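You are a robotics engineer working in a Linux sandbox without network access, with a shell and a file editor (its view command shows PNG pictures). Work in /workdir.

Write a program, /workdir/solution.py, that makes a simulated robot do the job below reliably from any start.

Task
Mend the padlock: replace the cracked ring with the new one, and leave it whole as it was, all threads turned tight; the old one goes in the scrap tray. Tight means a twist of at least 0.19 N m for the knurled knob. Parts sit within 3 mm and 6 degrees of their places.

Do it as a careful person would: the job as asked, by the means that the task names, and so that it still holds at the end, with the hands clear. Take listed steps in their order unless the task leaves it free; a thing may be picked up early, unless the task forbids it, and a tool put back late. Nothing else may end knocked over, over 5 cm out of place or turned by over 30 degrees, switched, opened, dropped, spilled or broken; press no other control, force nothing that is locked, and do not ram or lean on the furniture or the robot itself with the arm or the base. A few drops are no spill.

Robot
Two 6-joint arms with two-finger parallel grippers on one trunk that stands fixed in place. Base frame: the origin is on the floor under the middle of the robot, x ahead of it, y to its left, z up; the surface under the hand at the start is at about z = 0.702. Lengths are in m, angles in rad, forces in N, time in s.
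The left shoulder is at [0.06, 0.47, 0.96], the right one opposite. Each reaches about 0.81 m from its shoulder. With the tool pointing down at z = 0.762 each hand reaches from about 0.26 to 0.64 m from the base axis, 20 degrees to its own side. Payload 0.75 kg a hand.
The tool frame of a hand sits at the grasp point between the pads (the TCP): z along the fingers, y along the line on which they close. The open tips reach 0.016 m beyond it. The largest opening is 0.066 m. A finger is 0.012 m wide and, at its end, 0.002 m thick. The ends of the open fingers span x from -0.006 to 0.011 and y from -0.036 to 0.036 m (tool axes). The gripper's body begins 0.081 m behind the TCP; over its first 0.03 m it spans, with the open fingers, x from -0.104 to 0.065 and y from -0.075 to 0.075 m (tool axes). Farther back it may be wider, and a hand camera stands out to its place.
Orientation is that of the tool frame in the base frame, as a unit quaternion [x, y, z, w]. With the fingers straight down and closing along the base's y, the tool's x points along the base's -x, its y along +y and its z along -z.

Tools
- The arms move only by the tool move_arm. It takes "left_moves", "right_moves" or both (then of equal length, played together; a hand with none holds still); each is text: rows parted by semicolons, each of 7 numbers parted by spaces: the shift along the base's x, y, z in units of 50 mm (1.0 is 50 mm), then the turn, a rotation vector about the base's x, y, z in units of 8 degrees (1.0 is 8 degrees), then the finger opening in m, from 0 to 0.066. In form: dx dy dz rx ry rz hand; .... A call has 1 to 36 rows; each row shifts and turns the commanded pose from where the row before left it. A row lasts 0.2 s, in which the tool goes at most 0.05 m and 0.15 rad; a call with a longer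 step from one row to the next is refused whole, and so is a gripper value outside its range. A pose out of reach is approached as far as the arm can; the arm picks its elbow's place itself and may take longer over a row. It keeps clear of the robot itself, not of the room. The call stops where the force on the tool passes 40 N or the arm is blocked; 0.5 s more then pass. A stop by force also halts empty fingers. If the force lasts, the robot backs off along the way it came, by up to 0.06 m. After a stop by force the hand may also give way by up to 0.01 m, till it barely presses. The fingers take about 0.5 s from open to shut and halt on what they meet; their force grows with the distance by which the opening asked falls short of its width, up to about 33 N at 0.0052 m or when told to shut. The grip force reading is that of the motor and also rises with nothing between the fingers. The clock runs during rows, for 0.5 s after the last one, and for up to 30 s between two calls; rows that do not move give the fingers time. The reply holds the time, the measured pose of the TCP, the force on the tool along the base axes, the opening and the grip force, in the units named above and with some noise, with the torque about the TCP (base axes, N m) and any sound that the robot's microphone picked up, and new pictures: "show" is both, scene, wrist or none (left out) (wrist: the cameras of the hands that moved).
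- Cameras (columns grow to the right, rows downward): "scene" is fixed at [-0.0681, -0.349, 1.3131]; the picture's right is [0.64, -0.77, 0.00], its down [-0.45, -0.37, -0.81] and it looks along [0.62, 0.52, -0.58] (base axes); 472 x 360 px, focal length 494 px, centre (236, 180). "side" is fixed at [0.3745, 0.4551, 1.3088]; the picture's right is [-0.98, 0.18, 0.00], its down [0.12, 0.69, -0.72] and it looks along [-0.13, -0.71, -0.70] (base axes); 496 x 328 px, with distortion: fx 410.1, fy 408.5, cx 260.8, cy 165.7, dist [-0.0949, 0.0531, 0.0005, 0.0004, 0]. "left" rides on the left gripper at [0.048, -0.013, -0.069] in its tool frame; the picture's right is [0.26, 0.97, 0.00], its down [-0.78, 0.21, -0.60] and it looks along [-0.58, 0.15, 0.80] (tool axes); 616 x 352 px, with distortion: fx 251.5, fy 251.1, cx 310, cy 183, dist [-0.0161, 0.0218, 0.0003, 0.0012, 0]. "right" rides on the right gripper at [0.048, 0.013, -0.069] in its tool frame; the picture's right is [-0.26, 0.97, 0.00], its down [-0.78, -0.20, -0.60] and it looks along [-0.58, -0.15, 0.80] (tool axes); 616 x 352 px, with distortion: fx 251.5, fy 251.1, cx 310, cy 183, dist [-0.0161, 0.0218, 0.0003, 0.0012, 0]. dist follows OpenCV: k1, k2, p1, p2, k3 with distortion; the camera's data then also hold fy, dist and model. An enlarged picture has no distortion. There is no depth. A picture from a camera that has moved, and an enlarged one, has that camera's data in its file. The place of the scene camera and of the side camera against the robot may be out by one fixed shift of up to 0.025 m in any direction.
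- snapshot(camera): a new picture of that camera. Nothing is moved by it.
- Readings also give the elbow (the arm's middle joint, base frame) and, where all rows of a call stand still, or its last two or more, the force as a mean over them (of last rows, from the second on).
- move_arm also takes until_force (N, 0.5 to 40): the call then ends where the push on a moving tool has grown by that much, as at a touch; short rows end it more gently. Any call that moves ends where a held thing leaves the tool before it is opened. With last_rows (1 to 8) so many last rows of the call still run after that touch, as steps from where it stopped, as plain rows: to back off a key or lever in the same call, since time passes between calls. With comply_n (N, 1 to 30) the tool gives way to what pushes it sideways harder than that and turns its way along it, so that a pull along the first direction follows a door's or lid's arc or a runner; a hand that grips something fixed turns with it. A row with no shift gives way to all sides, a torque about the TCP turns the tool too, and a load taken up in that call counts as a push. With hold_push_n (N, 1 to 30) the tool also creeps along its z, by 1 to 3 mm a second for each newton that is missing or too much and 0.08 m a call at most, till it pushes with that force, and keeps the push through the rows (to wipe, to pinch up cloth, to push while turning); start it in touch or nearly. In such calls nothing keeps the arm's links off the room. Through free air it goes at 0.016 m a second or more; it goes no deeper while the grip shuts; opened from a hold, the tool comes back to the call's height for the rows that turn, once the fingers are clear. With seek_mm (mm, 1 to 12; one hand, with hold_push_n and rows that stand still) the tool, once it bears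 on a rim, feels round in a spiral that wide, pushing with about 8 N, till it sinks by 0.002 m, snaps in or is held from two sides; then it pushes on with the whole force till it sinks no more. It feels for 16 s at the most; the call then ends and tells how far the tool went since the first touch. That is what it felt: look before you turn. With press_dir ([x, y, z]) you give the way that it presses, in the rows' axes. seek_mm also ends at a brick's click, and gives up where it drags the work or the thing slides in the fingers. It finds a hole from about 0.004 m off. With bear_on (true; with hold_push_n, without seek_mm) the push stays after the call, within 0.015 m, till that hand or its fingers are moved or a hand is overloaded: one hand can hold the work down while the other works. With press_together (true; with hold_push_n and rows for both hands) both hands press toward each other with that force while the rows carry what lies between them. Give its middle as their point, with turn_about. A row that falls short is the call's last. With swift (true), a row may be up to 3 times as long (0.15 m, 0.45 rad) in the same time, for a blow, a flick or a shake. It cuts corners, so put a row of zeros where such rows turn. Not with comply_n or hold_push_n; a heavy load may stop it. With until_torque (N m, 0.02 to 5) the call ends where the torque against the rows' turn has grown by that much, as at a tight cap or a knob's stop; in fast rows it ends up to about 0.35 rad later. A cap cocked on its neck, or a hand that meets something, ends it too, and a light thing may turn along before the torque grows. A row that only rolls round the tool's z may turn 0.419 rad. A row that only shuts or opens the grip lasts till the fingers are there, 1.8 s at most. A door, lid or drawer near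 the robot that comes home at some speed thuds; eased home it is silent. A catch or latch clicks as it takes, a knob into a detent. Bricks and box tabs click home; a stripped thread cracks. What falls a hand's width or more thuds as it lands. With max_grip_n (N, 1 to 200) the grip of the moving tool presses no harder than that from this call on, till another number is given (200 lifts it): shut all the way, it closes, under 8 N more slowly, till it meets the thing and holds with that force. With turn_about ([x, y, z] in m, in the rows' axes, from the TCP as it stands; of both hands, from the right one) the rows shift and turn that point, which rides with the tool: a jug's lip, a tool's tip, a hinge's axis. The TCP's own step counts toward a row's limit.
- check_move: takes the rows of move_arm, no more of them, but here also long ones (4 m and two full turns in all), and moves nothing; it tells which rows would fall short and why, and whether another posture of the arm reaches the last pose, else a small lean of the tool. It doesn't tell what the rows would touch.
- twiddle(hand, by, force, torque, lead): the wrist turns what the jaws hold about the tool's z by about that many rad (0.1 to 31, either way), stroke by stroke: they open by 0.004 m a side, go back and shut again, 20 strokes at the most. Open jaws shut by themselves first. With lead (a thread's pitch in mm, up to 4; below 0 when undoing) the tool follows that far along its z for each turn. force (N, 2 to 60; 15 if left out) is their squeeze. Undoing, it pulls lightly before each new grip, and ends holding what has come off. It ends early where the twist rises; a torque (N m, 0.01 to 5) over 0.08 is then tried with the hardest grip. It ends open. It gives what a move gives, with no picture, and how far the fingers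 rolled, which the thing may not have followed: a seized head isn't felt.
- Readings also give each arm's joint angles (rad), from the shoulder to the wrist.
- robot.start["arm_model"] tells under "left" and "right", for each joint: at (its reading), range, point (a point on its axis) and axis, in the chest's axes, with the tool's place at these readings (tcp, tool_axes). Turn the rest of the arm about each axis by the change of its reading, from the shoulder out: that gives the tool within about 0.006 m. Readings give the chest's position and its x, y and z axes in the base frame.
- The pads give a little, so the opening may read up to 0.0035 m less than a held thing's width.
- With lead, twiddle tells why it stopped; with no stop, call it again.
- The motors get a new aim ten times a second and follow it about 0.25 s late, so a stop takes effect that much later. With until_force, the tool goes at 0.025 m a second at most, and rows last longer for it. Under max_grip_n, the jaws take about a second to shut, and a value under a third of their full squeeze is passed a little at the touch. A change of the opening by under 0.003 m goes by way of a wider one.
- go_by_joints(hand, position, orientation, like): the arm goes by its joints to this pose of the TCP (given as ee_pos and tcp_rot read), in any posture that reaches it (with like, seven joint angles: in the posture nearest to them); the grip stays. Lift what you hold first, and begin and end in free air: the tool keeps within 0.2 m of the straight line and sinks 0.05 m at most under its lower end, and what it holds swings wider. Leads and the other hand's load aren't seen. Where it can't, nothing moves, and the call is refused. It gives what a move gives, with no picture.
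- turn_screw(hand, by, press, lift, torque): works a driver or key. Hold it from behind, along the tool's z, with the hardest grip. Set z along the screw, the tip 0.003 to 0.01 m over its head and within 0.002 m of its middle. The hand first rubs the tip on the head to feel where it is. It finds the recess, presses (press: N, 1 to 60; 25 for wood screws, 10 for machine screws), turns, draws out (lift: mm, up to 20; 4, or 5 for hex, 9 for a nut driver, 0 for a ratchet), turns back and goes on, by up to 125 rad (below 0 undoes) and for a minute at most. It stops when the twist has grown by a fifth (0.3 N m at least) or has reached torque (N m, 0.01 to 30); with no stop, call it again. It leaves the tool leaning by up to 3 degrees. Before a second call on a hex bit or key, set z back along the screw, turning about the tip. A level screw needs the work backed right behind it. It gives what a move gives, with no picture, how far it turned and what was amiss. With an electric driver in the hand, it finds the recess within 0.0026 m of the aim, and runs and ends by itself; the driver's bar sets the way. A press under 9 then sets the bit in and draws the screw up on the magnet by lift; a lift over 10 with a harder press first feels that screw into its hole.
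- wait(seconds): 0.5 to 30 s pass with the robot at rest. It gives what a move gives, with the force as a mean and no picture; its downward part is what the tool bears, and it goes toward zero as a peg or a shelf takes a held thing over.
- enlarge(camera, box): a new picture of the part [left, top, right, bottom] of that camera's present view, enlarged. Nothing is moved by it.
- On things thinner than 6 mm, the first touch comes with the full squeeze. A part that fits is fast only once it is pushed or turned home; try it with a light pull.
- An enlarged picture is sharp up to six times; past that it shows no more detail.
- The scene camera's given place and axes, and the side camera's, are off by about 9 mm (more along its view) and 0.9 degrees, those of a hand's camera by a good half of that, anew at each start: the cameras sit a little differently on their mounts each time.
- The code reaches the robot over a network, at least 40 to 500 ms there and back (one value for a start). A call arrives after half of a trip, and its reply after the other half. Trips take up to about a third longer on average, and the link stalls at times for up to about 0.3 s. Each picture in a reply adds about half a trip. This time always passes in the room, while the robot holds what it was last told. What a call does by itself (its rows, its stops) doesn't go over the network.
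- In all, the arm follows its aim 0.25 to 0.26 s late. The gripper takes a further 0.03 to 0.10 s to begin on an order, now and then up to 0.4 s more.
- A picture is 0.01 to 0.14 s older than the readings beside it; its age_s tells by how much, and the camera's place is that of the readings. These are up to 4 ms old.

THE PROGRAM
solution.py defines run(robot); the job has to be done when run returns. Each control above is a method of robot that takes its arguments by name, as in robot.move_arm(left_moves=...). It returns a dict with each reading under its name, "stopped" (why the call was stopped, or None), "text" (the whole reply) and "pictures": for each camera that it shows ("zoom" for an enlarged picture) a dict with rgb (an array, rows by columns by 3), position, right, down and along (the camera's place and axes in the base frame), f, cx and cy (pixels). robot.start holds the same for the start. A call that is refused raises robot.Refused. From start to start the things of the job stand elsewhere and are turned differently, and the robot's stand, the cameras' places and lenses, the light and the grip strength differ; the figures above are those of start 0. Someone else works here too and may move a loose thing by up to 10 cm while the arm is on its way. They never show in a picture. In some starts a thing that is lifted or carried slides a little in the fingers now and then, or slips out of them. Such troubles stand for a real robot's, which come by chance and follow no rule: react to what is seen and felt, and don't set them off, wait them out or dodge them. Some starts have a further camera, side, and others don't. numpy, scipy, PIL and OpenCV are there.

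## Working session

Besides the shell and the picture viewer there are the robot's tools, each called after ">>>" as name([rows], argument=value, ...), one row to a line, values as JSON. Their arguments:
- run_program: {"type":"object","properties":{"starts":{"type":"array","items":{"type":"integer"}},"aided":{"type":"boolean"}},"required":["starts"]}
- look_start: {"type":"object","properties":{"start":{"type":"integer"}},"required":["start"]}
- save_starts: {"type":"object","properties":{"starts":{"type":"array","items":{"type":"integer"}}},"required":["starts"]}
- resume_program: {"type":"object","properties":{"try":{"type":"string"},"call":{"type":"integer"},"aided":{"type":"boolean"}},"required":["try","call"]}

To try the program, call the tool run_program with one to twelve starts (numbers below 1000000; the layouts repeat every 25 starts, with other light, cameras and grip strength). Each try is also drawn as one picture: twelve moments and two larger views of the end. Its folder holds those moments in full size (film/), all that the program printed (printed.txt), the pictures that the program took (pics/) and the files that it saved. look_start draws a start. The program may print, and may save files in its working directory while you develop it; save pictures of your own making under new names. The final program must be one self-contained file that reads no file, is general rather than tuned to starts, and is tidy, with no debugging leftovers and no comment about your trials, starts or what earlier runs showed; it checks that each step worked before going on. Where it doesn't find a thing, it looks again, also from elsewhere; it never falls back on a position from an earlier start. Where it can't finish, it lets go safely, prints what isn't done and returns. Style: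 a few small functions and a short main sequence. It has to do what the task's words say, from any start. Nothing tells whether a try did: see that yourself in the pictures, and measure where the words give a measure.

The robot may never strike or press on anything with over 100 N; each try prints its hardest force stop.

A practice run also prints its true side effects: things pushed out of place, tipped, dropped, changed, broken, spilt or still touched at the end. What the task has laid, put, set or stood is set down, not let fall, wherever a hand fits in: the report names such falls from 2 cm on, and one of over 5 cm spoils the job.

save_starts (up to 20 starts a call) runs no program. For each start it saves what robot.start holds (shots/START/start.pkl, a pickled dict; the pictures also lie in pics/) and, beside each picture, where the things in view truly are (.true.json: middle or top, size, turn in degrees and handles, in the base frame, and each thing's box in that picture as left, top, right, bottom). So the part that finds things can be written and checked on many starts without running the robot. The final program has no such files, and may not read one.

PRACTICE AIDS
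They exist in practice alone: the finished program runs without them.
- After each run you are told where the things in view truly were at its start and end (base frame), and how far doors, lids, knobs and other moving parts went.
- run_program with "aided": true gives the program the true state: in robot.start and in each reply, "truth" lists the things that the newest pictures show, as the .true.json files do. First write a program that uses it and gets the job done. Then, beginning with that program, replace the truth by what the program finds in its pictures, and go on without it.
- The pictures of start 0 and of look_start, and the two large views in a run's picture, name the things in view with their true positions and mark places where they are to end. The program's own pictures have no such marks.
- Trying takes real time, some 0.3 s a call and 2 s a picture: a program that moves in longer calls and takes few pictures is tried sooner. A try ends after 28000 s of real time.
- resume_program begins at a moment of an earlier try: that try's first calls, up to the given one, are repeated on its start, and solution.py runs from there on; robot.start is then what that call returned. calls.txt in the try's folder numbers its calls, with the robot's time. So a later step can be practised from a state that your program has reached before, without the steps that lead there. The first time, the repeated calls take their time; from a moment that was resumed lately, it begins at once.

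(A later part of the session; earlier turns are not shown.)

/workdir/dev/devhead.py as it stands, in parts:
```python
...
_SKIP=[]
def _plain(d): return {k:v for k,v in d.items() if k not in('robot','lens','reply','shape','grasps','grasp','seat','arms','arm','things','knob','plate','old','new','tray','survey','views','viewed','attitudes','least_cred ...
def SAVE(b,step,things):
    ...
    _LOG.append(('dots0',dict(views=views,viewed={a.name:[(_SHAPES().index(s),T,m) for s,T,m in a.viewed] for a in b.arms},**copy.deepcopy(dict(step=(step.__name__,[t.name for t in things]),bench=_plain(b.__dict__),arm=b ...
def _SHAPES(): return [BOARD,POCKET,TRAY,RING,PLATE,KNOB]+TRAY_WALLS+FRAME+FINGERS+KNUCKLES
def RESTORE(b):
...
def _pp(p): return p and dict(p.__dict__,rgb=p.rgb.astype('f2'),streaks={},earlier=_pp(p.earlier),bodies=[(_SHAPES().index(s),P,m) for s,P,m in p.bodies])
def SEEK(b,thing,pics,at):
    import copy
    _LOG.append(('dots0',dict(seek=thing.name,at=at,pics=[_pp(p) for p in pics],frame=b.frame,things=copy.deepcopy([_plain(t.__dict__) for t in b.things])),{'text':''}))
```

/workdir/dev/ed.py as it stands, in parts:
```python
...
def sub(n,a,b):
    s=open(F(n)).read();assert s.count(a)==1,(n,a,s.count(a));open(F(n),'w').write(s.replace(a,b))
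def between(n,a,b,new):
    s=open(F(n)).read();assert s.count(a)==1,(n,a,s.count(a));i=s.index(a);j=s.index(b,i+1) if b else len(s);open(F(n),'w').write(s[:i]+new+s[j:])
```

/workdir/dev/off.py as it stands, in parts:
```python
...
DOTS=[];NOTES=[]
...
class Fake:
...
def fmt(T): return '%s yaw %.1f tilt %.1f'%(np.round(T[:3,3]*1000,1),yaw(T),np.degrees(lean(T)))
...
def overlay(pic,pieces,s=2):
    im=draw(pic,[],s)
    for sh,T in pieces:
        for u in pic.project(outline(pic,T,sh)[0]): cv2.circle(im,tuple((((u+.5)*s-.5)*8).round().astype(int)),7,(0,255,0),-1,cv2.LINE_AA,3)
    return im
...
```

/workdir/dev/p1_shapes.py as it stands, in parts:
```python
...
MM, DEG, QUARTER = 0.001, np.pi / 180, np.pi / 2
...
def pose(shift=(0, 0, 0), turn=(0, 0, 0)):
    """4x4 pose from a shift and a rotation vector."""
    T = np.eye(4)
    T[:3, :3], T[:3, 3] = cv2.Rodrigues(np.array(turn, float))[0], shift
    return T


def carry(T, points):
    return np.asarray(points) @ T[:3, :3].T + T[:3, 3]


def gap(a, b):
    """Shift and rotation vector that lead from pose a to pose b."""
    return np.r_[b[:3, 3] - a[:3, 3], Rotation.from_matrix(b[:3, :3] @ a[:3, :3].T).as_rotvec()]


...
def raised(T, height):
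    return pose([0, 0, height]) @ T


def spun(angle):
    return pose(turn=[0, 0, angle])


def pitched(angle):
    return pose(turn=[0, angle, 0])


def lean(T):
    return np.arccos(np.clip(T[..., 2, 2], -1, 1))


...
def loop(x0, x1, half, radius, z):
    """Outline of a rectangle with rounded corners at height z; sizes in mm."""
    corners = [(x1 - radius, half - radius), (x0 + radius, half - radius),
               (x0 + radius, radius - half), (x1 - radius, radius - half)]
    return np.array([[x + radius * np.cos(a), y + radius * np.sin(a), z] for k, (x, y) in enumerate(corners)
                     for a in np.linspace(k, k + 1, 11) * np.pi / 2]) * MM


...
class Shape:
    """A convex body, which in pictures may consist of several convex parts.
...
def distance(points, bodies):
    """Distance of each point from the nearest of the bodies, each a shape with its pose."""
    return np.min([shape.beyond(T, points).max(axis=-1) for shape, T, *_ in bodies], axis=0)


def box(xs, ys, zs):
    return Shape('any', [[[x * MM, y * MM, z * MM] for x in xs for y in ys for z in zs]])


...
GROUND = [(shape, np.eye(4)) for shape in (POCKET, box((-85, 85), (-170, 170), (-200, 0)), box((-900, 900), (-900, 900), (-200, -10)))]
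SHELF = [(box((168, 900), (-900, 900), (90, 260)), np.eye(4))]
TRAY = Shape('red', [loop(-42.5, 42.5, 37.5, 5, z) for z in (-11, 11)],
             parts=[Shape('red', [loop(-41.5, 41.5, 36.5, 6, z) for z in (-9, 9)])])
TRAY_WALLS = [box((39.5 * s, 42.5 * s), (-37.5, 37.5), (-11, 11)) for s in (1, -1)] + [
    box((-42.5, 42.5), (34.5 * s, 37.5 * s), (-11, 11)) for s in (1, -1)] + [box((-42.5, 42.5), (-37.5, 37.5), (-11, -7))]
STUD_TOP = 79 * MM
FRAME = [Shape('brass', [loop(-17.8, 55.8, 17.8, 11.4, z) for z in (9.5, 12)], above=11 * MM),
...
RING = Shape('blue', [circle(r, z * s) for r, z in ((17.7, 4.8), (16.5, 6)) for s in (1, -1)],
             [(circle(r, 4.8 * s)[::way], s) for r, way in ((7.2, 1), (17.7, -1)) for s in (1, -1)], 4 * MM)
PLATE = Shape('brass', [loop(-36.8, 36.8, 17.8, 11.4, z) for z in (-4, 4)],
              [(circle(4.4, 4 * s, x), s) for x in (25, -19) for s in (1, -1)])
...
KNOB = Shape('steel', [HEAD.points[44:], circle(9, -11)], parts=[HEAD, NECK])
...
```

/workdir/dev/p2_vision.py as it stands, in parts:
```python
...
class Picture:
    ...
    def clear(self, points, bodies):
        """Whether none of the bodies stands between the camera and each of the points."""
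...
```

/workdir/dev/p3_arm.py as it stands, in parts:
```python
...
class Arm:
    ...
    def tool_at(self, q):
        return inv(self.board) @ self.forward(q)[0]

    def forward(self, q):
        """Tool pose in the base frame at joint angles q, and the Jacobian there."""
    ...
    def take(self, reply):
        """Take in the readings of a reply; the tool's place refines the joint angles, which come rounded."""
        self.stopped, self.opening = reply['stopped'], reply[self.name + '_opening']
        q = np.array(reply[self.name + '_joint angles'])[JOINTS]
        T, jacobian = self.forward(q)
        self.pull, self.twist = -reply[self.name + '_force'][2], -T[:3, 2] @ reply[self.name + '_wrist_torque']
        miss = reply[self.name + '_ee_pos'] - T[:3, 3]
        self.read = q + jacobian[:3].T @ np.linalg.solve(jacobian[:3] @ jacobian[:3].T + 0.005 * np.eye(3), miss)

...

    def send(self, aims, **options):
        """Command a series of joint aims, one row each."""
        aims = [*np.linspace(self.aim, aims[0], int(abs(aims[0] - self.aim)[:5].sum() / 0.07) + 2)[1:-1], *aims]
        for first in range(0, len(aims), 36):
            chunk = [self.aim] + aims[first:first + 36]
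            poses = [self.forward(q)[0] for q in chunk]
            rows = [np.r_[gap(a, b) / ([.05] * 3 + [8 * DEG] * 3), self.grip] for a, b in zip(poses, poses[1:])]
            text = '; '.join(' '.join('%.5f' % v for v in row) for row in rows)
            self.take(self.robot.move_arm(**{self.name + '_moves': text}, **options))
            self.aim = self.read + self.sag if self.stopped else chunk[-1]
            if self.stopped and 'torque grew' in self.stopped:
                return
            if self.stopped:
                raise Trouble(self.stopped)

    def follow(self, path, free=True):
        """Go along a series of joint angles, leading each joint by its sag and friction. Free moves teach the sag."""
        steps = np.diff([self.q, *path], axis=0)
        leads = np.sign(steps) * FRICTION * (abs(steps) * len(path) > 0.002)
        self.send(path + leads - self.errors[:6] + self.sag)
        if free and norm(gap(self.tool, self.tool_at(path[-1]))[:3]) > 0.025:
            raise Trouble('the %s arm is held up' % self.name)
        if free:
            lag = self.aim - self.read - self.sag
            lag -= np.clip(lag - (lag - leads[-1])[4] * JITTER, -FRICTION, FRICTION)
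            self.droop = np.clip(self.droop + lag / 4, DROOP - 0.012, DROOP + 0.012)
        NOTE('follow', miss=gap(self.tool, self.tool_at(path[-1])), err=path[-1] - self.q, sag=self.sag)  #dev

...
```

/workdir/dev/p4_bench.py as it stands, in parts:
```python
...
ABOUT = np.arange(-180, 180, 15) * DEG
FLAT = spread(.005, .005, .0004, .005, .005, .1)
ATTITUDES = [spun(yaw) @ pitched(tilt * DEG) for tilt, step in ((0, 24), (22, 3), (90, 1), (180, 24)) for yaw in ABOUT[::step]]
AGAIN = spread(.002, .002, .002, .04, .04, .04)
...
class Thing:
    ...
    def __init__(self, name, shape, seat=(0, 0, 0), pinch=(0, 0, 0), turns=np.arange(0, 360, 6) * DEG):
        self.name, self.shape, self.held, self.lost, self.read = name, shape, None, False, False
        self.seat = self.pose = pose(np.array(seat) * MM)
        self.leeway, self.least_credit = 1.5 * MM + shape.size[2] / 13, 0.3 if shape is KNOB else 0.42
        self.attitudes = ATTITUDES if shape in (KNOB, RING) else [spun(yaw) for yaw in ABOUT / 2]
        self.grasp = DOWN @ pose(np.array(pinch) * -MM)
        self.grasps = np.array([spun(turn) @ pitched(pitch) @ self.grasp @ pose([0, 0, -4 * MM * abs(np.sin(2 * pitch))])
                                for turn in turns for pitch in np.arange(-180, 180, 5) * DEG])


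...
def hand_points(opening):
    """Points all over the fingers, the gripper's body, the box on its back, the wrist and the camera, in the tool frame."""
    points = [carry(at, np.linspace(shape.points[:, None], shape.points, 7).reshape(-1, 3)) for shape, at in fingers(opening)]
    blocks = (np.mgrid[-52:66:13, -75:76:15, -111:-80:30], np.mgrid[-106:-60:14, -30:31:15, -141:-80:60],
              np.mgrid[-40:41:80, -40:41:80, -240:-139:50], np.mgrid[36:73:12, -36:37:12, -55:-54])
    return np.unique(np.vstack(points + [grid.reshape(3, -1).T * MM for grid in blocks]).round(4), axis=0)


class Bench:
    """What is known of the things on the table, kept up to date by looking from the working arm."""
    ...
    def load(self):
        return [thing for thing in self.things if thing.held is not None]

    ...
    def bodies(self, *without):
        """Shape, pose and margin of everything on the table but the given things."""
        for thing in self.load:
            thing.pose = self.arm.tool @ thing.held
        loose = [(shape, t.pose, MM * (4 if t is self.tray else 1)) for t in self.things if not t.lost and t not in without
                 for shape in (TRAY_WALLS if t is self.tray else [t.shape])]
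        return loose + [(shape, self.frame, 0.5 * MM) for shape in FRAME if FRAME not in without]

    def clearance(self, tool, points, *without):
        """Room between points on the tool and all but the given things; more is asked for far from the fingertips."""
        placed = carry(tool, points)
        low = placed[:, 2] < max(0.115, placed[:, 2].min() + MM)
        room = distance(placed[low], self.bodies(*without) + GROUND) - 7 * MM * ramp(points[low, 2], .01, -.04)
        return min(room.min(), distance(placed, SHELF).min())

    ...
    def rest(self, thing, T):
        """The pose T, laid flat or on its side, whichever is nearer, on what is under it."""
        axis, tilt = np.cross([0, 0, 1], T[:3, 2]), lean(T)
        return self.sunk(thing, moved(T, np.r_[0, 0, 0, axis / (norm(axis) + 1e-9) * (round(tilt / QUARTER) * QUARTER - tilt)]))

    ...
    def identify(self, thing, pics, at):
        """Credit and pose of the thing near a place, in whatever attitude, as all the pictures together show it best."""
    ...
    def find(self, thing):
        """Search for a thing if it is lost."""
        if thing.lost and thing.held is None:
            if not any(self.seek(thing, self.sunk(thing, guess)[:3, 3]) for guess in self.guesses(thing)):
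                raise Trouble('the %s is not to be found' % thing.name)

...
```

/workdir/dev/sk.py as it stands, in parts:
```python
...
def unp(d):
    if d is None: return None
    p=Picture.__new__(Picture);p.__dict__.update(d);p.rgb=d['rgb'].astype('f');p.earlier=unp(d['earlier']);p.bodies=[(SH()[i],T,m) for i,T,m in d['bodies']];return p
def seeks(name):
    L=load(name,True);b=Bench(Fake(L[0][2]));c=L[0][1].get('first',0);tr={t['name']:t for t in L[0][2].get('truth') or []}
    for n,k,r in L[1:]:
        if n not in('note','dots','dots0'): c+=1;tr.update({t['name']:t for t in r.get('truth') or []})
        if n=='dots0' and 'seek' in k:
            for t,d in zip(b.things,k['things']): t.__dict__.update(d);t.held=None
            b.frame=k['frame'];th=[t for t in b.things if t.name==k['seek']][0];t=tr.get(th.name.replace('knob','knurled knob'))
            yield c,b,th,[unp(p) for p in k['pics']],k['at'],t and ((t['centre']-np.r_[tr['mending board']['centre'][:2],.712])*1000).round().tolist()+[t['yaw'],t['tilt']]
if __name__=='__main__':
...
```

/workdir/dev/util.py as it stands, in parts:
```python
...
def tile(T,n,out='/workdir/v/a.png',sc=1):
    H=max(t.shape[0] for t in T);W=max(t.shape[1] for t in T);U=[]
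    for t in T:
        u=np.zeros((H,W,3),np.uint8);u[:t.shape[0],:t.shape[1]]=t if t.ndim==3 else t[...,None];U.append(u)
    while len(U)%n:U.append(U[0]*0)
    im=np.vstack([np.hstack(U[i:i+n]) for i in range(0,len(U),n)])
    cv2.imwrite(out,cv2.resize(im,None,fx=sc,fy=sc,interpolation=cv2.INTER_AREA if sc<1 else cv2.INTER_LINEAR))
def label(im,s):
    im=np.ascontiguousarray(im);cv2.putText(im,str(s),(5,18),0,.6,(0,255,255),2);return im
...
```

```bash
cd /workdir && export OMP_NUM_THREADS=1 OPENBLAS_NUM_THREADS=1; mkdir -p dev/v25 && cp dev/p[0-9]_*.py dev/v25/; cat dev/ed.py; cat > /tmp/e.py <<'E'
exec(open('dev/ed.py').read())
sub(1,"""TRAY = Shape('red', [loop(-42.5, 42.5, 37.5, 5, z) for z in (-11, 11)],
             parts=[Shape('red', [loop(-41.5, 41.5, 36.5, 6, z) for z in (-9, 9)])])
""","""TRAY = Shape('red', [loop(-x, x, x - 5, r, z) for x, r, z in ((38, 3, -11), (41.5, 5.5, -8.5), (42.7, 8.4, 10.7))])
""")
sub(1,""" for s in (1, -1)] + [box((-42.5, 42.5), (-37.5, 37.5), (-11, -7))]
""",""" for s in (1, -1)]
TRAY_FLOOR = box((-42.5, 42.5), (-37.5, 37.5), (-11, -7))
""")
sub(4,"""MM * (4 if t is self.tray else 1)) for t in self.things if not t.lost and t not in without
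                 for shape in (TRAY_WALLS if t is self.tray else [t.shape])]""","""MM * (4 if shape in TRAY_WALLS else 1)) for t in self.things if not t.lost and t not in without
                 for shape in (TRAY_WALLS + [TRAY_FLOOR] if t is self.tray else [t.shape])]""")
E
python3 /tmp/e.py; sed -i "s/TRAY_WALLS+FRAME/TRAY_WALLS+[TRAY_FLOOR]+FRAME/; s/'least_credit','leeway')/'least_credit','leeway','blocked')/" dev/off.py dev/devhead.py
cat > dev/tr4.py <<'E'
exec(open('/workdir/dev/sk.py').read().split("if __name__")[0])
D=pickle.load(open('/workdir/dev/trays.pkl','rb'));b=Bench(Fake(pickle.load(open('/workdir/shots/0/start.pkl','rb'))));b.new.lost=True
for name,pics,at,t,bd in D:
    s,T=b.identify(b.tray,[unp(p) for p in pics],at)
    print(name,'%.2f'%s,fmt(T),'|',((t['centre']-np.r_[bd['centre'][:2],.712])*1000).round(),t['yaw'],t['tilt'])
E
python3 dev/tr4.py; python3 dev/log.py 025.5 -m | grep -v 'learn\|frame T' | grep -B32 -A14 -m1 'row 1 steps' | cut -c1-220
```

```text
import glob
def F(n): return glob.glob('/workdir/dev/p%d_*.py'%n)[0]
def sub(n,a,b):
    s=open(F(n)).read();assert s.count(a)==1,(n,a,s.count(a));open(F(n),'w').write(s.replace(a,b))
def between(n,a,b,new):
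    s=open(F(n)).read();assert s.count(a)==1,(n,a,s.count(a));i=s.index(a);j=s.index(b,i+1) if b else len(s);open(F(n),'w').write(s[:i]+new+s[j:])
024.3 0.85 [   0.1 -115.5   11. ] yaw -89.7 tilt 0.0 | [   0. -115.   11.] -90.0 0
024.6 0.82 [-55.4  80.2  11. ] yaw -89.7 tilt 0.0 | [-55.  80.  11.] 90.0 0
024.7 0.86 [  -0.  -115.6   11. ] yaw -90.2 tilt 0.0 | [   0. -115.   11.] -90.0 0
024.8 0.83 [ 22.1 -97.7  11. ] yaw -53.5 tilt 0.0 | [ 21. -97.  11.] -54.0 0
024.18 0.87 [  -0.  -115.9   11. ] yaw -90.2 tilt 0.0 | [   0. -115.   11.] -90.0 0
024.20 0.88 [   0.1 -115.1   11. ] yaw -90.8 tilt 0.0 | [   0. -115.   11.] -90.0 0
024.21 0.88 [  -0.  -114.9   11. ] yaw -90.0 tilt 0.0 | [   0. -115.   11.] -90.0 0
024.23 0.81 [-59.6 134.   11. ] yaw -2.2 tilt 0.0 | [-60. 133.  11.] -2.0 0
024.24 0.72 [ 54.9 -86.   11. ] yaw 0.4 tilt 0.0 | [ 55. -85.  11.] -180.0 0
024.1 0.88 [-106.6   63.2    7. ] yaw -83.1 tilt 8.4 | [-107.   63.    8.] 97.0 9
025.0 0.86 [-17.  103.6  11. ] yaw 28.3 tilt 0.0 | [-17. 103.  11.] -151.0 0
025.2 0.84 [-84.1 -17.9  11. ] yaw 3.9 tilt 0.0 | [-84. -18.  11.] -176.0 0
025.5 0.87 [  -0.3 -115.3   11. ] yaw -90.0 tilt 0.0 | [   0. -115.   11.] -90.0 0
025.10 0.85 [-92.8 149.6  10. ] yaw 35.5 tilt 10.1 | [-93. 149.  10.] -144.0 9
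166   # follow miss=[-1.3  2.1 -0.4][ 0.2  0.1 -0.4] err=[-0.6 -4.7  8.3 -0.5 -0.  -7.1] sag=[ -1.4 -25.5  -5.2  -0.3   4.3  -4.6]
167 go_by_joints 418.6 l [0.3319, 0.4151, 1.0492] F [1.8, -0.6, 0.6] M [-0.04, -0.03, 0.07] g 0.0656 0.1 j3 1.90 j6 0.22  
168 go_by_joints 419.4 r [0.3318, -0.4199, 1.0503] F [-0.5, -0.8, -0.6] M [0.03, 0.0, 0.02] g 0.066 0.1 j3 1.90 j6 0.18  
169 go_by_joints 421.3 r [0.2772, 0.03, 0.9319] F [-2.6, -5.6, -0.6] M [0.02, -0.05, 0.04] g 0.066 0.1 j3 0.88 j6 0.89  
170 move_arm 422.4 r [0.2784, 0.0315, 0.927] F [-1.8, -5.1, -0.2] M [0.03, 0.04, 0.08] g 0.066 0.1 j3 0.87 j6 0.90  
170   # follow miss=[-0.2 -0.3  1. ][ 0.1 -0.1  0.1] err=[ 0.7 -3.6  3.3 -1.5 -1.4 -1.5] sag=[  0.  -21.2  -9.5  -0.4  -0.3   0. ]
172 move_arm 426.6 r [0.3384, 0.0283, 0.8701] F [-3.0, -5.7, -0.5] M [0.02, -0.01, 0.01] g 0.066 0.2 j3 0.74 j6 2.33  
172   # follow miss=[ 1.2 -1.4  0.9][ 0.1 -0.1 -0.1] err=[-2.4 -7.4 11.4 -1.8 -6.  -0.2] sag=[ -0.6 -22.1  -7.6  -0.4  -1.8   0. ]
174 move_arm 433.2 r [0.3369, -0.006, 0.8701] F [2.4, 5.7, -0.5] M [-0.03, 0.03, -0.04] g 0.066 0.1 j3 1.03 j6 -0.66  
174   # follow miss=[-0.4 -1.2  0.9][ 0.1  0.  -0. ] err=[-0.7 -7.5 10.8  1.1 -4.7 -0.3] sag=[ -0.8 -24.   -4.9  -0.4  -3.   -0.1]
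175   # calibrated seen=[np.True_, np.True_, np.True_]
176 move_arm 437.3 r [0.2694, 0.0311, 0.9257] F [0.7, -0.7, -1.4] M [0.06, -0.03, 0.04] g 0.066 0.2 j3 0.86 j6 0.96  
176   # follow miss=[-1.   1.3  2.3][ 0.3 -0.2  0.1] err=[ 3.2 -2.2 -3.8 -1.4  0.2  1.5] sag=[ -0.  -24.5  -5.8  -0.4  -3.    0.3]
178 move_arm 441.2 r [0.3376, 0.0189, 0.8775] F [-2.7, -3.7, 0.0] M [-0.04, 0.0, 0.04] g 0.066 0.0 j3 0.80 j6 2.32  
178   # follow miss=[-0.9 -0.2  0.9][-0.  -0.1 -0. ] err=[ 1.9 -4.4  5.2 -1.9 -1.2  3. ] sag=[ -0.  -24.7  -5.4  -0.4  -3.3   1.1]
180 move_arm 447.8 r [0.3326, -0.0147, 0.8783] F [1.9, 3.8, 0.1] M [-0.01, 0.04, 0.0] g 0.066 0.0 j3 1.07 j6 -0.67  
180   # follow miss=[ 1.7 -0.6 -0.5][ 0.1  0.2 -0.1] err=[-4.7  1.6 -1.4  3.9 -0.9 -4. ] sag=[ -1.2 -24.9  -5.2   0.1  -3.5   0.1]
181   # match thing=steel score=0.2216 T=[-185.6  306.     4. ] yaw 0.0 tilt 0.0
182 move_arm 461.1 r [0.2692, 0.0314, 0.9256] F [-0.2, -1.6, -0.1] M [0.04, 0.05, 0.03] g 0.066 0.1 j3 0.86 j6 0.96  
182   # follow miss=[-1.2  0.7  2.7][ 0.1 -0.1  0.3] err=[ 2.7 -1.1 -7.  -0.4  6.7 -2.4] sag=[ -0.5 -23.9  -7.3   0.1  -1.8   0.1]
183 go_by_joints 461.9 l [0.3296, 0.4168, 1.0488] F [0.1, -0.1, 1.4] M [-0.01, -0.01, -0.02] g 0.0656 0.0 j3 1.91 j6 0.22  
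184 go_by_joints 463.8 r [0.3278, -0.4068, 1.0509] F [2.7, 0.6, 1.8] M [0.0, 0.01, -0.06] g 0.066 0.1 j3 1.89 j6 0.23  
185 go_by_joints 465.4 l [0.3242, 0.1641, 0.9308] F [-2.2, 2.6, -0.7] M [-0.02, 0.05, -0.04] g 0.0656 0.1 j3 1.72 j6 0.64  
186 move_arm 470.2 l [0.2499, 0.4661, 0.7736] F [1.3, -0.4, -1.0] M [0.0, 0.04, 0.03] g 0.0656 0.1 j3 2.71 j6 -2.04  ["left hand out of reach, approached as far as the arm can: row 21 (row 21: the arm would meet the robo
186   # follow miss=[-10.7   1.4  -6. ][ 0.2  1.3 -0.5] err=[ -7.8  20.3  21.5   0.6 -19.4 -20.5] sag=[ -3.3 -26.9   1.1  -0.2  -0.6  -9.7]
188 move_arm 474.2 l [0.2397, 0.4623, 0.7727] F [1.3, 0.0, -1.5] M [-0.03, 0.0, -0.04] g 0.0656 0.1 j3 2.78 j6 0.10  ["left hand out of reach, approached as far as the arm can: row 15 (row 15: the arm would meet the robo
188   # follow miss=[-10.7 -11.   -5.2][-2.6 -4.9 42.6] err=[ 124.9    9.3   59.2 -380.   -78.3 1248.9] sag=[ 12.  -31.1   2.  -12.  -12.   12. ]
190 move_arm 482.6 l [0.2552, 0.4652, 0.7721] F [1.4, 0.4, 0.4] M [0.05, 0.05, 0.01] g 0.0656 0.0 j3 2.73 j6 1.68  
191 move_arm 483.4 l [0.2552, 0.465, 0.772] F [0.3, 0.7, 0.2] M [-0.01, -0.01, -0.03] g 0.0656 0.1 j3 2.73 j6 1.71  
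191   # follow miss=[-14.   -9.5  -3.5][ 0.9  5.1 42.6] err=[ 103.5   17.6   -5.2 -188.9   57.1 1027.8] sag=[ 12.  -22.5  -2.3 -12.    2.3  12. ]
192   # inspect thing=knob share=0.2563 T=[-170.6  321.1    9.1] yaw 63.8 tilt 89.6
192   # match thing=steel score=0.2028 T=[-226.2 -204.4    4. ] yaw 0.0 tilt 0.0
192   # TROUBLE why=row 1 steps farther than a row can; nothing moved
192   # STEP step=set_aside thing=knob
193 move_arm 493.5 l [0.2538, 0.4649, 0.772] F [-0.14, 0.19, -0.27] M [0.03, 0.0, -0.01] g 0.0656 0.1 j3 2.74 j6 1.71  
193   # TROUBLE why=row 4 steps farther than a row can; nothing moved
193   # STEP step=set_aside thing=knob
194 move_arm 494.3 l [0.2538, 0.4648, 0.772] F [0.3, 0.74, -0.1] M [-0.02, -0.06, 0.04] g 0.0656 0.0 j3 2.74 j6 1.71  
194   # TROUBLE why=row 3 steps farther than a row can; nothing moved
194   # STEP step=set_aside thing=knob
195 move_arm 495.2 l [0.2537, 0.4648, 0.772] F [0.01, 0.66, -0.61] M [0.03, -0.05, -0.01] g 0.0656 0.0 j3 2.74 j6 1.71  
195   # TROUBLE why=row 3 steps farther than a row can; nothing moved
195   # STEP step=set_aside thing=knob
196 move_arm 496.1 l [0.2537, 0.4648, 0.772] F [-0.12, 0.22, 0.16] M [-0.01, 0.01, -0.03] g 0.0656 0.1 j3 2.74 j6 1.71  
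196   # TROUBLE why=row 1 steps farther than a row can; nothing moved
196   # STEP step=set_aside thing=knob
197 move_arm 496.9 l [0.2536, 0.4648, 0.7719] F [-0.17, 0.28, -0.52] M [0.02, -0.03, 0.01] g 0.0656 0.1 j3 2.74 j6 1.71  
```

```bash
cd /workdir && export OMP_NUM_THREADS=1 OPENBLAS_NUM_THREADS=1; python3 dev/sk.py 025.5 | cut -c1-200; grep -h -o 'out of reach.*' runs/025_start{2,5,9,23,18,11}/calls.txt | cut -c1-200| head -5; python3 dev/log.py 025.5 | grep -m3 'out of reach' | grep -o 'out of reach.*' | cut -c1-400
```

```text
025.5 19 scrap tray 3 at [   0. -106.   11.] 0.87 [  -0.3 -115.3   11. ] yaw -90.0 tilt 0.0 | [0.0, -115.0, 11.0, -90.0, 0] 5s
025.5 28 new ring 3 at [-41. 149.   6.] 0.92 [-40.3 148.4   6. ] yaw -5.2 tilt 0.0 | [-40.0, 148.0, 6.0, 3.0, 0] 10s
025.5 126 knob 3 at [ 1. 39. 21.] 0.39 [-1.2 49.9 13.1] yaw -42.0 tilt 23.9 | [-1.0, 48.0, 13.0, 57.0, 61] 9s
025.5 132 knob match [(0.33, [-9.0, 46.0]), (0.24, [-3.0, -38.0]), (0.22, [38.0, -38.0]), (0.13, [-75.0, -54.0])] | [-1.0, 48.0, 13.0, 57.0, 61]
025.5 139 knob 3 at [-9. 46. 12.] 0.35 [-0.5 49.2 11.5] yaw -137.3 tilt 12.8 | [-1.0, 48.0, 13.0, 57.0, 61] 9s
025.5 146 knob 3 at [ -3. -38.  20.] 0.25 [  6.9 -54.1  32.5] yaw -90.1 tilt 122.8 | [-1.0, 48.0, 13.0, 57.0, 61] 8s
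025.5 153 knob 3 at [ 38. -38.  20.] 0.23 [ 66.5 -15.7  28.8] yaw -0.4 tilt 85.9 | [-1.0, 48.0, 13.0, 57.0, 61] 9s
025.5 159 knob 3 at [-75. -54.  11.] 0.16 [-19.4  -0.5  81. ] yaw 3.9 tilt 6.0 | [-1.0, 48.0, 13.0, 57.0, 61] 10s
025.5 165 knob 3 at [19.  0. 80.] 0.22 [-6.1 -0.9 71.3] yaw 99.0 tilt 109.9 | [-1.0, 48.0, 13.0, 57.0, 61] 10s
025.5 181 knob match [(0.22, [-186.0, 306.0]), (0.2, [-226.0, -204.0]), (0.19, [-232.0, -144.0]), (0.18, [-16.0, -135.0])] | [-1.0, 48.0, 13.0, 57.0, 61]
025.5 192 knob 3 at [-186.  306.    1.] 0.29 [-190.1  333.9    3.5] yaw 88.8 tilt 90.0 | [-1.0, 48.0, 13.0, 57.0, 61] 9s
out of reach, approached as far as the arm can: row 21 (row 21: the arm would meet the robot's body; short by 0.005 m and 0.017 rad)"]
out of reach, approached as far as the arm can: row 15 (row 15: the arm would meet the robot's body; short by 0.001 m and 0.105 rad)"]
```

```bash
cd /workdir && export OMP_NUM_THREADS=1 OPENBLAS_NUM_THREADS=1; for r in 025.2 025.9; do python3 dev/log.py $r -m | grep -v 'learn\|frame T' | grep -B4 -A4 -m1 'held up' | cut -c1-330; done; tail -5 runs/025_start23/calls.txt | cut -c1-250
```

```text
471   # follow miss=[-0.9 -0.   0.2][-0.1 -0.  -0.4] err=[ 0.4 -4.   7.2  2.  -6.4 -6.7] sag=[  0.3 -19.2 -11.3   1.    0.1  -0.7]
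473   # inspect thing=cracked ring share=0.1106 T=[ 31.5 -38.8  32.1] yaw 90.6 tilt 87.9
473   # match thing=blue score=0.253 T=[-190.8  306.9    4. ] yaw 0.0 tilt 0.0
474 move_arm 1110.0 l [0.2692, 0.4431, 0.7756] F [1.5, -0.8, -2.5] M [0.03, 0.05, -0.04] g 0.066 0.0 j3 2.64 j6 2.63  ["left hand out of reach, approached as far as the arm can: row 26 (row 26: the arm would meet the robot's body; short by 0.012 m and 0.087 rad)"]
474   # TROUBLE why=the left arm is held up
474   # STEP step=scrap thing=cracked ring
475 move_arm 1110.8 l [0.2691, 0.4431, 0.7756] F [1.81, -0.57, -1.72] M [0.0, 0.05, -0.06] g 0.066 0.0 j3 2.64 j6 2.63  
476 move_arm 1112.5 l [0.2921, 0.4346, 0.7956] F [-1.1, 1.4, -1.4] M [-0.02, -0.05, 0.01] g 0.066 0.1 j3 2.56 j6 2.51  
476   # follow miss=[-24.8   8.9  -3.6][-0.3  1.4  9. ] err=[-26.3 -34.5  75.1   7.3 -16.1 124.6] sag=[  0.3 -19.2 -11.3   1.    0.1  -0.7]
982 move_arm 2775.7 l [0.2744, -0.1537, 0.7666] F [-2.1, 3.5, 1.5] M [0.01, 0.04, 0.01] g 0.066 0.1 j3 0.94 j6 2.02  
982   # follow miss=[ 2.1 -1.2  1.9][-0.3  0.1  0.6] err=[-1.7 -0.5 -3.   2.6 -5.1  6.7] sag=[  0.9 -23.6  -8.7   1.7  -1.9  -0.6]
984 move_arm 2781.0 l [0.2366, -0.1497, 0.7652] F [1.7, -3.1, -2.5] M [-0.01, 0.11, 0.07] g 0.066 0.0 j3 0.93 j6 0.34  ["left hand out of reach, approached as far as the arm can: row 22 (row 22: the arm would meet the robot's body; short by 0.002 m and 0.105 rad)"]
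985 move_arm 2781.7 l [0.2367, -0.1498, 0.7654] F [1.8, -3.3, -1.0] M [0.08, 0.09, 0.11] g 0.066 0.1 j3 0.93 j6 0.33  ["left hand out of reach, approached as far as the arm can: row 1 (row 1: the arm would meet the robot's body; short by 0.002 m and 0.105 rad)"]
985   # TROUBLE why=the left arm is held up
985   # STEP step=set_aside thing=end plate
986 move_arm 2782.5 l [0.2367, -0.1498, 0.7656] F [2.18, -2.94, -1.99] M [-0.03, 0.08, 0.05] g 0.0657 0.1 j3 0.93 j6 0.33  
986   # TROUBLE why=row 1 steps farther than a row can; nothing moved
986   # STEP step=withdraw thing=
549 1299.4 s enlarge
550 1303.3 s move_arm
551 1303.3 s enlarge
552 1309.9 s move_arm
553 1310.0 s enlargeException ignored on flushing sys.stdout:
BrokenPipeError: [Errno 32] Broken pipe
```

```bash
cd /workdir && export OMP_NUM_THREADS=1 OPENBLAS_NUM_THREADS=1; cat > dev/body.py <<'E'
exec(open('/workdir/dev/off.py').read())
for name in sys.argv[1:]:
    L=load(name);b=Bench(Fake(L[0][2]));P=hand_points(.066);rows=[]
    for n,k,r in L[1:]:
        if n=='move_arm':
            a=b.arms['right_moves' in k];a.take(r);p=carry(a.forward(a.read)[0],P);i=p[:,0].argmin()
            rows.append((p[i,0],p[i],P[i],a.read[2],'MEET' if 'would meet' in r['text'] else ''))
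    rows.sort(key=lambda x:x[0]);last=0
    for x in rows[:40]:
        if (x[0]<.215 and x[0]-last>.001) or x[4]: print(name,(x[1]*1000).round(),(x[2]*1000).round(),'%.2f'%x[3],x[4]);last=x[0]
    del L
E
python3 dev/body.py 025.5 025.2 025.9 024.1 025.10 025.12
```

```text
025.5 [156. 394. 875.] [  65.  -75. -111.] 2.78 MEET
025.5 [158. 491. 874.] [ -52.   75. -111.] 2.74 
025.5 [167. 541. 872.] [  65.  -75. -111.] 2.71 MEET
025.5 [196.  53. 986.] [ 72.  36. -55.] 0.86 
025.2 [156. 506. 858.] [ 65. -75. -81.] 2.71 
025.2 [156. 506. 858.] [ 65. -75. -81.] 2.71 MEET
025.2 [162. 439. 879.] [-52. -75. -81.] 2.67 
025.2 [164. 483. 915.] [-106.   30. -141.] 2.64 
025.2 [164. 483. 915.] [-106.   30. -141.] 2.64 MEET
025.2 [ 179.   95. 1010.] [ 65.  75. -81.] 0.85 
025.2 [191. 490. 932.] [-106.   30. -141.] 2.56 
025.2 [ 193.   83. 1013.] [ 65.  75. -81.] 0.87 
025.2 [ 195.   82. 1012.] [ 65.  75. -81.] 0.87 
025.2 [214. 427. 923.] [ -52.   75. -111.] 2.49 
025.9 [117.  68. 906.] [  65.   75. -111.] 1.60 
025.9 [122.  51. 908.] [  65.  -75. -111.] 1.88 
025.9 [125. 103. 906.] [  65.   75. -111.] 1.68 
025.9 [132. 153. 909.] [  65.  -75. -111.] 2.06 
025.9 [133. 122. 909.] [  65.  -75. -111.] 1.94 
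025.9 [134.  -2. 904.] [  65.   75. -111.] 1.44 
025.9 [ 140. -122.  846.] [ 65. -75. -81.] 0.93 
025.9 [ 140. -122.  845.] [ 65. -75. -81.] 0.93 MEET
025.9 [ 140. -122.  845.] [ 65. -75. -81.] 0.92 MEET
025.9 [171. 100. 908.] [  65.  -75. -111.] 1.88 
025.9 [174.  64. 908.] [  65.  -75. -111.] 1.84 
025.9 [176.  61. 920.] [ -52.   75. -111.] 1.34 
025.9 [177. 177. 910.] [  65.  -75. -111.] 1.91 
025.9 [183.  74. 895.] [-52. -75. -81.] 1.85 
025.9 [186.  83. 901.] [-106.  -30.  -81.] 1.63 
025.9 [189.  62. 902.] [-106.   30.  -81.] 1.36 
025.9 [190.  55. 900.] [-106.  -30.  -81.] 1.65 
025.9 [194. 120. 903.] [-106.  -30.  -81.] 1.63 
025.9 [202.  90. 895.] [-52. -75. -81.] 1.63 
025.9 [ 206. -137.  874.] [ 65.  75. -81.] 0.94 
024.1 [210.  54. 922.] [ 65.  75. -81.] 1.41 
025.12 [ 194.   89. 1035.] [  65.   75. -111.] 0.88 
025.12 [ 195.   88. 1032.] [  65.   75. -111.] 0.87 
025.12 [ 197.   87. 1031.] [  65.   75. -111.] 0.88 
025.12 [ 203.   81. 1039.] [  65.   75. -111.] 0.89 
```

```bash
cd /workdir && export OMP_NUM_THREADS=1 OPENBLAS_NUM_THREADS=1; cat > /tmp/e.py <<'E'
exec(open('dev/ed.py').read())
sub(1,"""SHELF = [(box((168, 900), (-900, 900), (90, 260)), np.eye(4))]
""","""SHELF = box((168, 900), (-900, 900), (90, 260))
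TRUNK = box((-900, 168), (-900, 900), (0, 940))     # in the base frame
""")
sub(4,"""distance(placed, SHELF).min())""","""distance(placed, [(SHELF, np.eye(4)), (TRUNK, inv(self.arms[0].board))]).min())""")
sub(3,"""        self.stopped, self.opening = reply['stopped'], reply[self.name + '_opening']
""","""        self.stopped = reply['stopped'] or 'would meet' in reply['text'] and 'the arm would meet the robot'
        self.opening = reply[self.name + '_opening']
""")
between(3,"    def send(self, aims","            self.take(self.robot.move_arm",'''    def row(self, a, b):
        """The step from one joint aim to another in the units of move_arm."""
        return gap(self.forward(a)[0], self.forward(b)[0]) / ([.05] * 3 + [8 * DEG] * 3)

    def stages(self, a, b):
        """Joint aims that lead from a to b in steps short enough for a row."""
        row, rolls = self.row(a, b), abs(b - a)[:5].max() < 1e-9
        return np.linspace(a, b, int(max(norm(row[:3]) / 0.7, norm(row[3:]) / (2.99 if rolls else 1))) + 2)[1:]

    def send(self, aims, **options):
        """Command a series of joint aims."""
        aims = [q for a, b in zip([self.aim, *aims], aims) for q in self.stages(a, b)]
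        for first in range(0, len(aims), 36):
            chunk = [self.aim] + aims[first:first + 36]
            text = '; '.join(' '.join('%.5f' % v for v in (*self.row(a, b), self.grip)) for a, b in zip(chunk, chunk[1:]))
''')
sub(3,"""norm(gap(self.tool, self.tool_at(path[-1]))[:3]) > 0.025""","""norm(gap(self.tool, self.tool_at(path[-1])) * [1, 1, 1, .1, .1, .1]) > 0.025""")
between(4,"ATTITUDES = [","AGAIN =","""ROLLING = [spun(yaw) @ pitched(tilt * DEG) for tilt, step in ((0, 24), (22, 3), (60, 2), (90, 1), (180, 24)) for yaw in ABOUT[::step]]
LYING = [spun(yaw) for yaw in ABOUT]
LEANING = [T @ pose(turn=turn) for T in LYING[::2] for turn in ([0, .5, 0], [0, -.5, 0], [0, 1.1, 0], [0, -1.1, 0], [.7, 0, 0], [-.7, 0, 0])]
""")
sub(4,"""ATTITUDES if shape in (KNOB, RING) else [spun(yaw) for yaw in ABOUT / 2]""","""{TRAY: LYING, PLATE: LYING + LEANING}.get(shape, ROLLING)""")
E
python3 /tmp/e.py; grep -n "text" dev/mock.py | head -3; python3 - <<'E'
import pickle
print(pickle.load(open('/workdir/shots/0/start.pkl','rb')).keys())
E
sed -i 's/^def SEEK(b,thing,pics,at):/def SEEK(b,thing,pics,at,n=[0]):\n    n[0]+=1\n    if n[0]>14: return/' dev/devhead.py
cat > dev/keep.py <<'E'
# shrink big logs: keep the first N calls' pictures and first 14 seeks
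import pickle,sys
for f in sys.argv[1:]:
    L=pickle.load(open(f,'rb'));O=[];s=0
    for n,k,r in L:
        if n=='dots0' and 'seek' in k: s+=1
        if s>14:
            if n in('dots0','dots'): continue
            if r.get('pictures'): r['pictures']={}
        O.append((n,k,r))
    del L;pickle.dump(O,open(f,'wb'))
E
python3 dev/keep.py runs/025_start{2,9,11,12,18}/log.pkl; ls -la runs/025_start*/log.pkl | awk '{print $5,$9}'; python3 dev/tr4.py | cut -c1-100
```

```text
dict_keys(['stopped', 'text', 'time', 'left_ee_pos', 'left_tcp_rot', 'left_force', 'left_wrist_torque', 'left_opening', 'left_grip_force', 'left_joint angles', 'left_elbow', 'right_ee_pos', 'right_tcp_rot', 'right_force', 'right_wrist_torque', 'right_opening', 'right_grip_force', 'right_joint angles', 'right_elbow', 'chest position', 'chest axes', 'pictures', 'arm_model'])
264510963 runs/025_start0/log.pkl
92720671 runs/025_start10/log.pkl
155304983 runs/025_start11/log.pkl
163014324 runs/025_start12/log.pkl
160237540 runs/025_start18/log.pkl
148871510 runs/025_start2/log.pkl
34317424 runs/025_start4/log.pkl
107313843 runs/025_start5/log.pkl
126486369 runs/025_start9/log.pkl
024.3 0.85 [   0.1 -115.5   11. ] yaw -89.7 tilt 0.0 | [   0. -115.   11.] -90.0 0
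024.6 0.82 [-55.4  80.2  11. ] yaw 90.3 tilt 0.0 | [-55.  80.  11.] 90.0 0
024.7 0.86 [  -0.  -115.5   11. ] yaw -90.2 tilt 0.0 | [   0. -115.   11.] -90.0 0
024.8 0.83 [ 22.1 -97.7  11. ] yaw -53.5 tilt 0.0 | [ 21. -97.  11.] -54.0 0
024.18 0.87 [  -0.  -115.9   11. ] yaw 89.8 tilt 0.0 | [   0. -115.   11.] -90.0 0
024.20 0.88 [   0.1 -115.1   11. ] yaw -90.8 tilt 0.0 | [   0. -115.   11.] -90.0 0
024.21 0.88 [  -0.  -114.9   11. ] yaw 90.0 tilt 0.0 | [   0. -115.   11.] -90.0 0
024.23 0.83 [-59.5 134.1  11. ] yaw 177.6 tilt 0.0 | [-60. 133.  11.] -2.0 0
024.24 0.72 [ 54.9 -86.   11. ] yaw 0.4 tilt 0.0 | [ 55. -85.  11.] -180.0 0
024.1 0.88 [-106.6   63.2    7. ] yaw -83.1 tilt 8.4 | [-107.   63.    8.] 97.0 9
025.0 0.86 [-17.  103.6  11. ] yaw -151.8 tilt 0.0 | [-17. 103.  11.] -151.0 0
025.2 0.84 [-84.1 -17.9  11. ] yaw 3.9 tilt 0.0 | [-84. -18.  11.] -176.0 0
025.5 0.87 [  -0.3 -115.3   11. ] yaw -90.0 tilt 0.0 | [   0. -115.   11.] -90.0 0
025.10 0.84 [-92.8 149.6   9.9] yaw 35.5 tilt 10.0 | [-93. 149.  10.] -144.0 9
```

```bash
cd /workdir && export OMP_NUM_THREADS=1 OPENBLAS_NUM_THREADS=1; cat > dev/mkseeks.py <<'E'
# collect logged seeks in which the thing is truly near the place looked at
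exec(open('/workdir/dev/sk.py').read().split("if __name__")[0])
import os
os.makedirs('/workdir/dev/seeks',exist_ok=True)
for name in sys.argv[1:]:
    L=load(name,True);c=L[0][1].get('first',0);tr={t['name']:t for t in L[0][2].get('truth') or []};out=[]
    for n,k,r in L[1:]:
        if n not in('note','dots','dots0'): c+=1;tr.update({t['name']:t for t in r.get('truth') or []})
        if n=='dots0' and 'seek' in k and k['at'] is not None and c>32:
            t=tr[k['seek'].replace('knob','knurled knob')];bd=tr['mending board'];p=spun(-(bd['yaw']+90)*DEG)[:3,:3]@(t['centre']-np.r_[bd['centre'][:2],.712])
            if norm((p-k['at'])[:2])<.04 and sum(o[1]['seek']==k['seek'] and norm(o[2]-p)<.002 for o in out)<2: out.append(('%s:%d'%(name,c),k,p,t))
    pickle.dump(out,open('/workdir/dev/seeks/%s.pkl'%name,'wb'));del L
E
cat > dev/sk2.py <<'E'
exec(open('/workdir/dev/sk.py').read().split("if __name__")[0])
b=Bench(Fake(pickle.load(open('/workdir/shots/0/start.pkl','rb'))));I=[]
A=[a for a in sys.argv[1:] if a[0]!='-']
for f in sorted(glob.glob('/workdir/dev/seeks/*.pkl')):
  for name,k,p,t in pickle.load(open(f,'rb')):
    if A and not any((name+' '+k['seek']).find(a)>=0 for a in A): continue
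    for x,d in zip(b.things,k['things']): x.__dict__.update(d);x.held=None
    if name[:3]=='025' and lean(b.tray.pose)<.06: b.tray.pose=b.rest(b.tray,b.tray.pose) if k['seek']!='cracked ring' else raised(b.tray.pose,.011-b.tray.pose[2,3])
    b.frame=k['frame'];th=[x for x in b.things if x.name==k['seek']][0];pics=[unp(q) for q in k['pics']]
    t0=time.time();s,T=b.identify(th,pics,k['at']);DOTS.clear()
    print(name,th.name,len(pics),'%.2f'%s,fmt(T),'|',(p*1000).round(),t['yaw'],t['tilt'],'%.0fs'%(time.time()-t0),'BAD'*bool(norm(T[:3,3]-p)>.003 or abs(lean(T)/DEG-t['tilt'])>8 and abs(180-lean(T)/DEG-t['tilt'])>8),flush=True)
    if '-p' in sys.argv: I+=[label(overlay(q,[(th.shape,T)],1),name) for q in pics]
if I: tile(I,3)
E
python3 dev/mkseeks.py 025.{0,2,5,9,10,11,12,18}; (python3 dev/sk2.py 025.0 025.2 025.5 025.9 > /tmp/a.txt &  python3 dev/sk2.py 025.1 > /tmp/b.txt; wait); cat /tmp/a.txt /tmp/b.txt
```

```text
025.0:186 cracked ring 3 0.37 [-28.1  76.2  16.4] yaw 110.5 tilt 50.1 | [-28.  78.  10.] 84.0 180 8s BAD
025.0:285 cracked ring 3 0.48 [-27.5  77.6  13.6] yaw 173.4 tilt 9.6 | [-28.  78.  10.] 84.0 180 9s BAD
025.2:137 knob 3 0.71 [-0.3 -0.6 87.8] yaw -43.8 tilt 1.2 | [-1.  0. 87.] 145.0 0 9s 
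025.2:170 knob 3 0.65 [  9.3 -74.5  11. ] yaw 1.3 tilt 0.0 | [  9. -74.  11.] -17.0 0 11s 
025.2:188 end plate 3 0.73 [18.5 -0.  64. ] yaw 1.6 tilt 0.0 | [18.  0. 65.] -88.0 0 13s 
025.2:245 cracked ring 3 0.40 [-83.1 -19.6  10.7] yaw 150.9 tilt 48.5 | [-85. -19.  10.] -82.0 0 7s BAD
025.5:126 knob 3 0.57 [-0.8 48.2 14.3] yaw 91.7 tilt 61.8 | [-1. 48. 13.] 57.0 61 7s 
025.5:139 knob 3 0.54 [-0.6 47.5 13.6] yaw 91.8 tilt 62.0 | [-1. 48. 13.] 57.0 61 7s 
025.9:128 knob 3 0.67 [-3.  57.4 11. ] yaw 178.3 tilt 0.0 | [-3. 57. 11.] 54.0 0 9s 
025.9:152 end plate 3 0.60 [36.4 21.1 44.1] yaw 82.9 tilt 62.9 | [36. 21. 44.] 173.0 117 12s 
025.9:165 end plate 3 0.68 [36.4 21.3 44.7] yaw 82.9 tilt 62.6 | [36. 21. 44.] 173.0 117 13s 
025.10:121 knob 3 0.74 [ 0.  -0.3 87.7] yaw -178.3 tilt 0.3 | [ 1.  0. 87.] 126.0 0 9s 
025.10:191 end plate 3 0.78 [28.6 45.4  9.8] yaw -21.5 tilt 12.6 | [29. 46. 11.] -112.0 13 14s 
025.11:177 cracked ring 3 0.32 [ -7.6 131.6  10.7] yaw -179.0 tilt 29.6 | [ -7. 133.  10.] 37.0 0 7s BAD
025.12:144 end plate 3 0.69 [18.2  0.5 65. ] yaw 1.1 tilt 0.0 | [18.  0. 65.] -89.0 0 11s 
025.12:198 cracked ring 3 0.43 [  -0.  -115.    10.5] yaw -157.3 tilt 30.3 | [   1. -115.   10.] 79.0 0 8s BAD
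025.12:302 cracked ring 3 0.51 [   3.4 -114.3    8.5] yaw -132.3 tilt 23.8 | [   1. -115.   10.] 79.0 0 8s BAD
025.18:39 new ring 3 0.93 [ 12.  124.3   6. ] yaw -50.3 tilt 0.0 | [ 12. 124.   6.] 23.0 0 8s 
025.18:174 knob 3 0.66 [-118.   -10.9    4.7] yaw 3.7 tilt 57.4 | [-117.  -11.    3.] -44.0 57 8s 
025.18:231 cracked ring 3 0.22 [   0.5 -116.3   21.7] yaw 141.5 tilt 90.0 | [   1. -113.   10.] 164.0 0 9s BAD
```

```bash
cd /workdir && export OMP_NUM_THREADS=1 OPENBLAS_NUM_THREADS=1; sed -i 's/^    t0=time.time();s,T=b.identify(th,pics,k/    for q in pics: q.bodies=q.bodies[:4]+b.bodies(th)\n&/' dev/sk2.py; python3 dev/sk2.py cracked
```

```text
025.0:186 cracked ring 3 0.80 [-29.   78.5  10. ] yaw -86.7 tilt 0.0 | [-28.  78.  10.] 84.0 180 7s 
025.0:285 cracked ring 3 0.92 [-27.8  79.   10. ] yaw 92.7 tilt 0.0 | [-28.  78.  10.] 84.0 180 8s 
025.11:177 cracked ring 3 0.72 [ -7.  132.4  10.2] yaw -94.3 tilt 0.0 | [ -7. 133.  10.] 37.0 0 8s 
025.12:198 cracked ring 3 0.89 [   0.4 -114.1    7.6] yaw 87.9 tilt 4.2 | [   1. -115.   10.] 79.0 0 8s 
025.12:302 cracked ring 3 0.89 [   1.  -115.9   10.1] yaw -179.9 tilt 0.0 | [   1. -115.   10.] 79.0 0 8s 
025.18:231 cracked ring 3 0.78 [   0.8 -114.4   10.3] yaw 2.2 tilt 0.0 | [   1. -113.   10.] 164.0 0 9s 
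025.2:245 cracked ring 3 0.74 [-84.6 -18.5  10.5] yaw -0.8 tilt 180.0 | [-85. -19.  10.] -82.0 0 8s 
```

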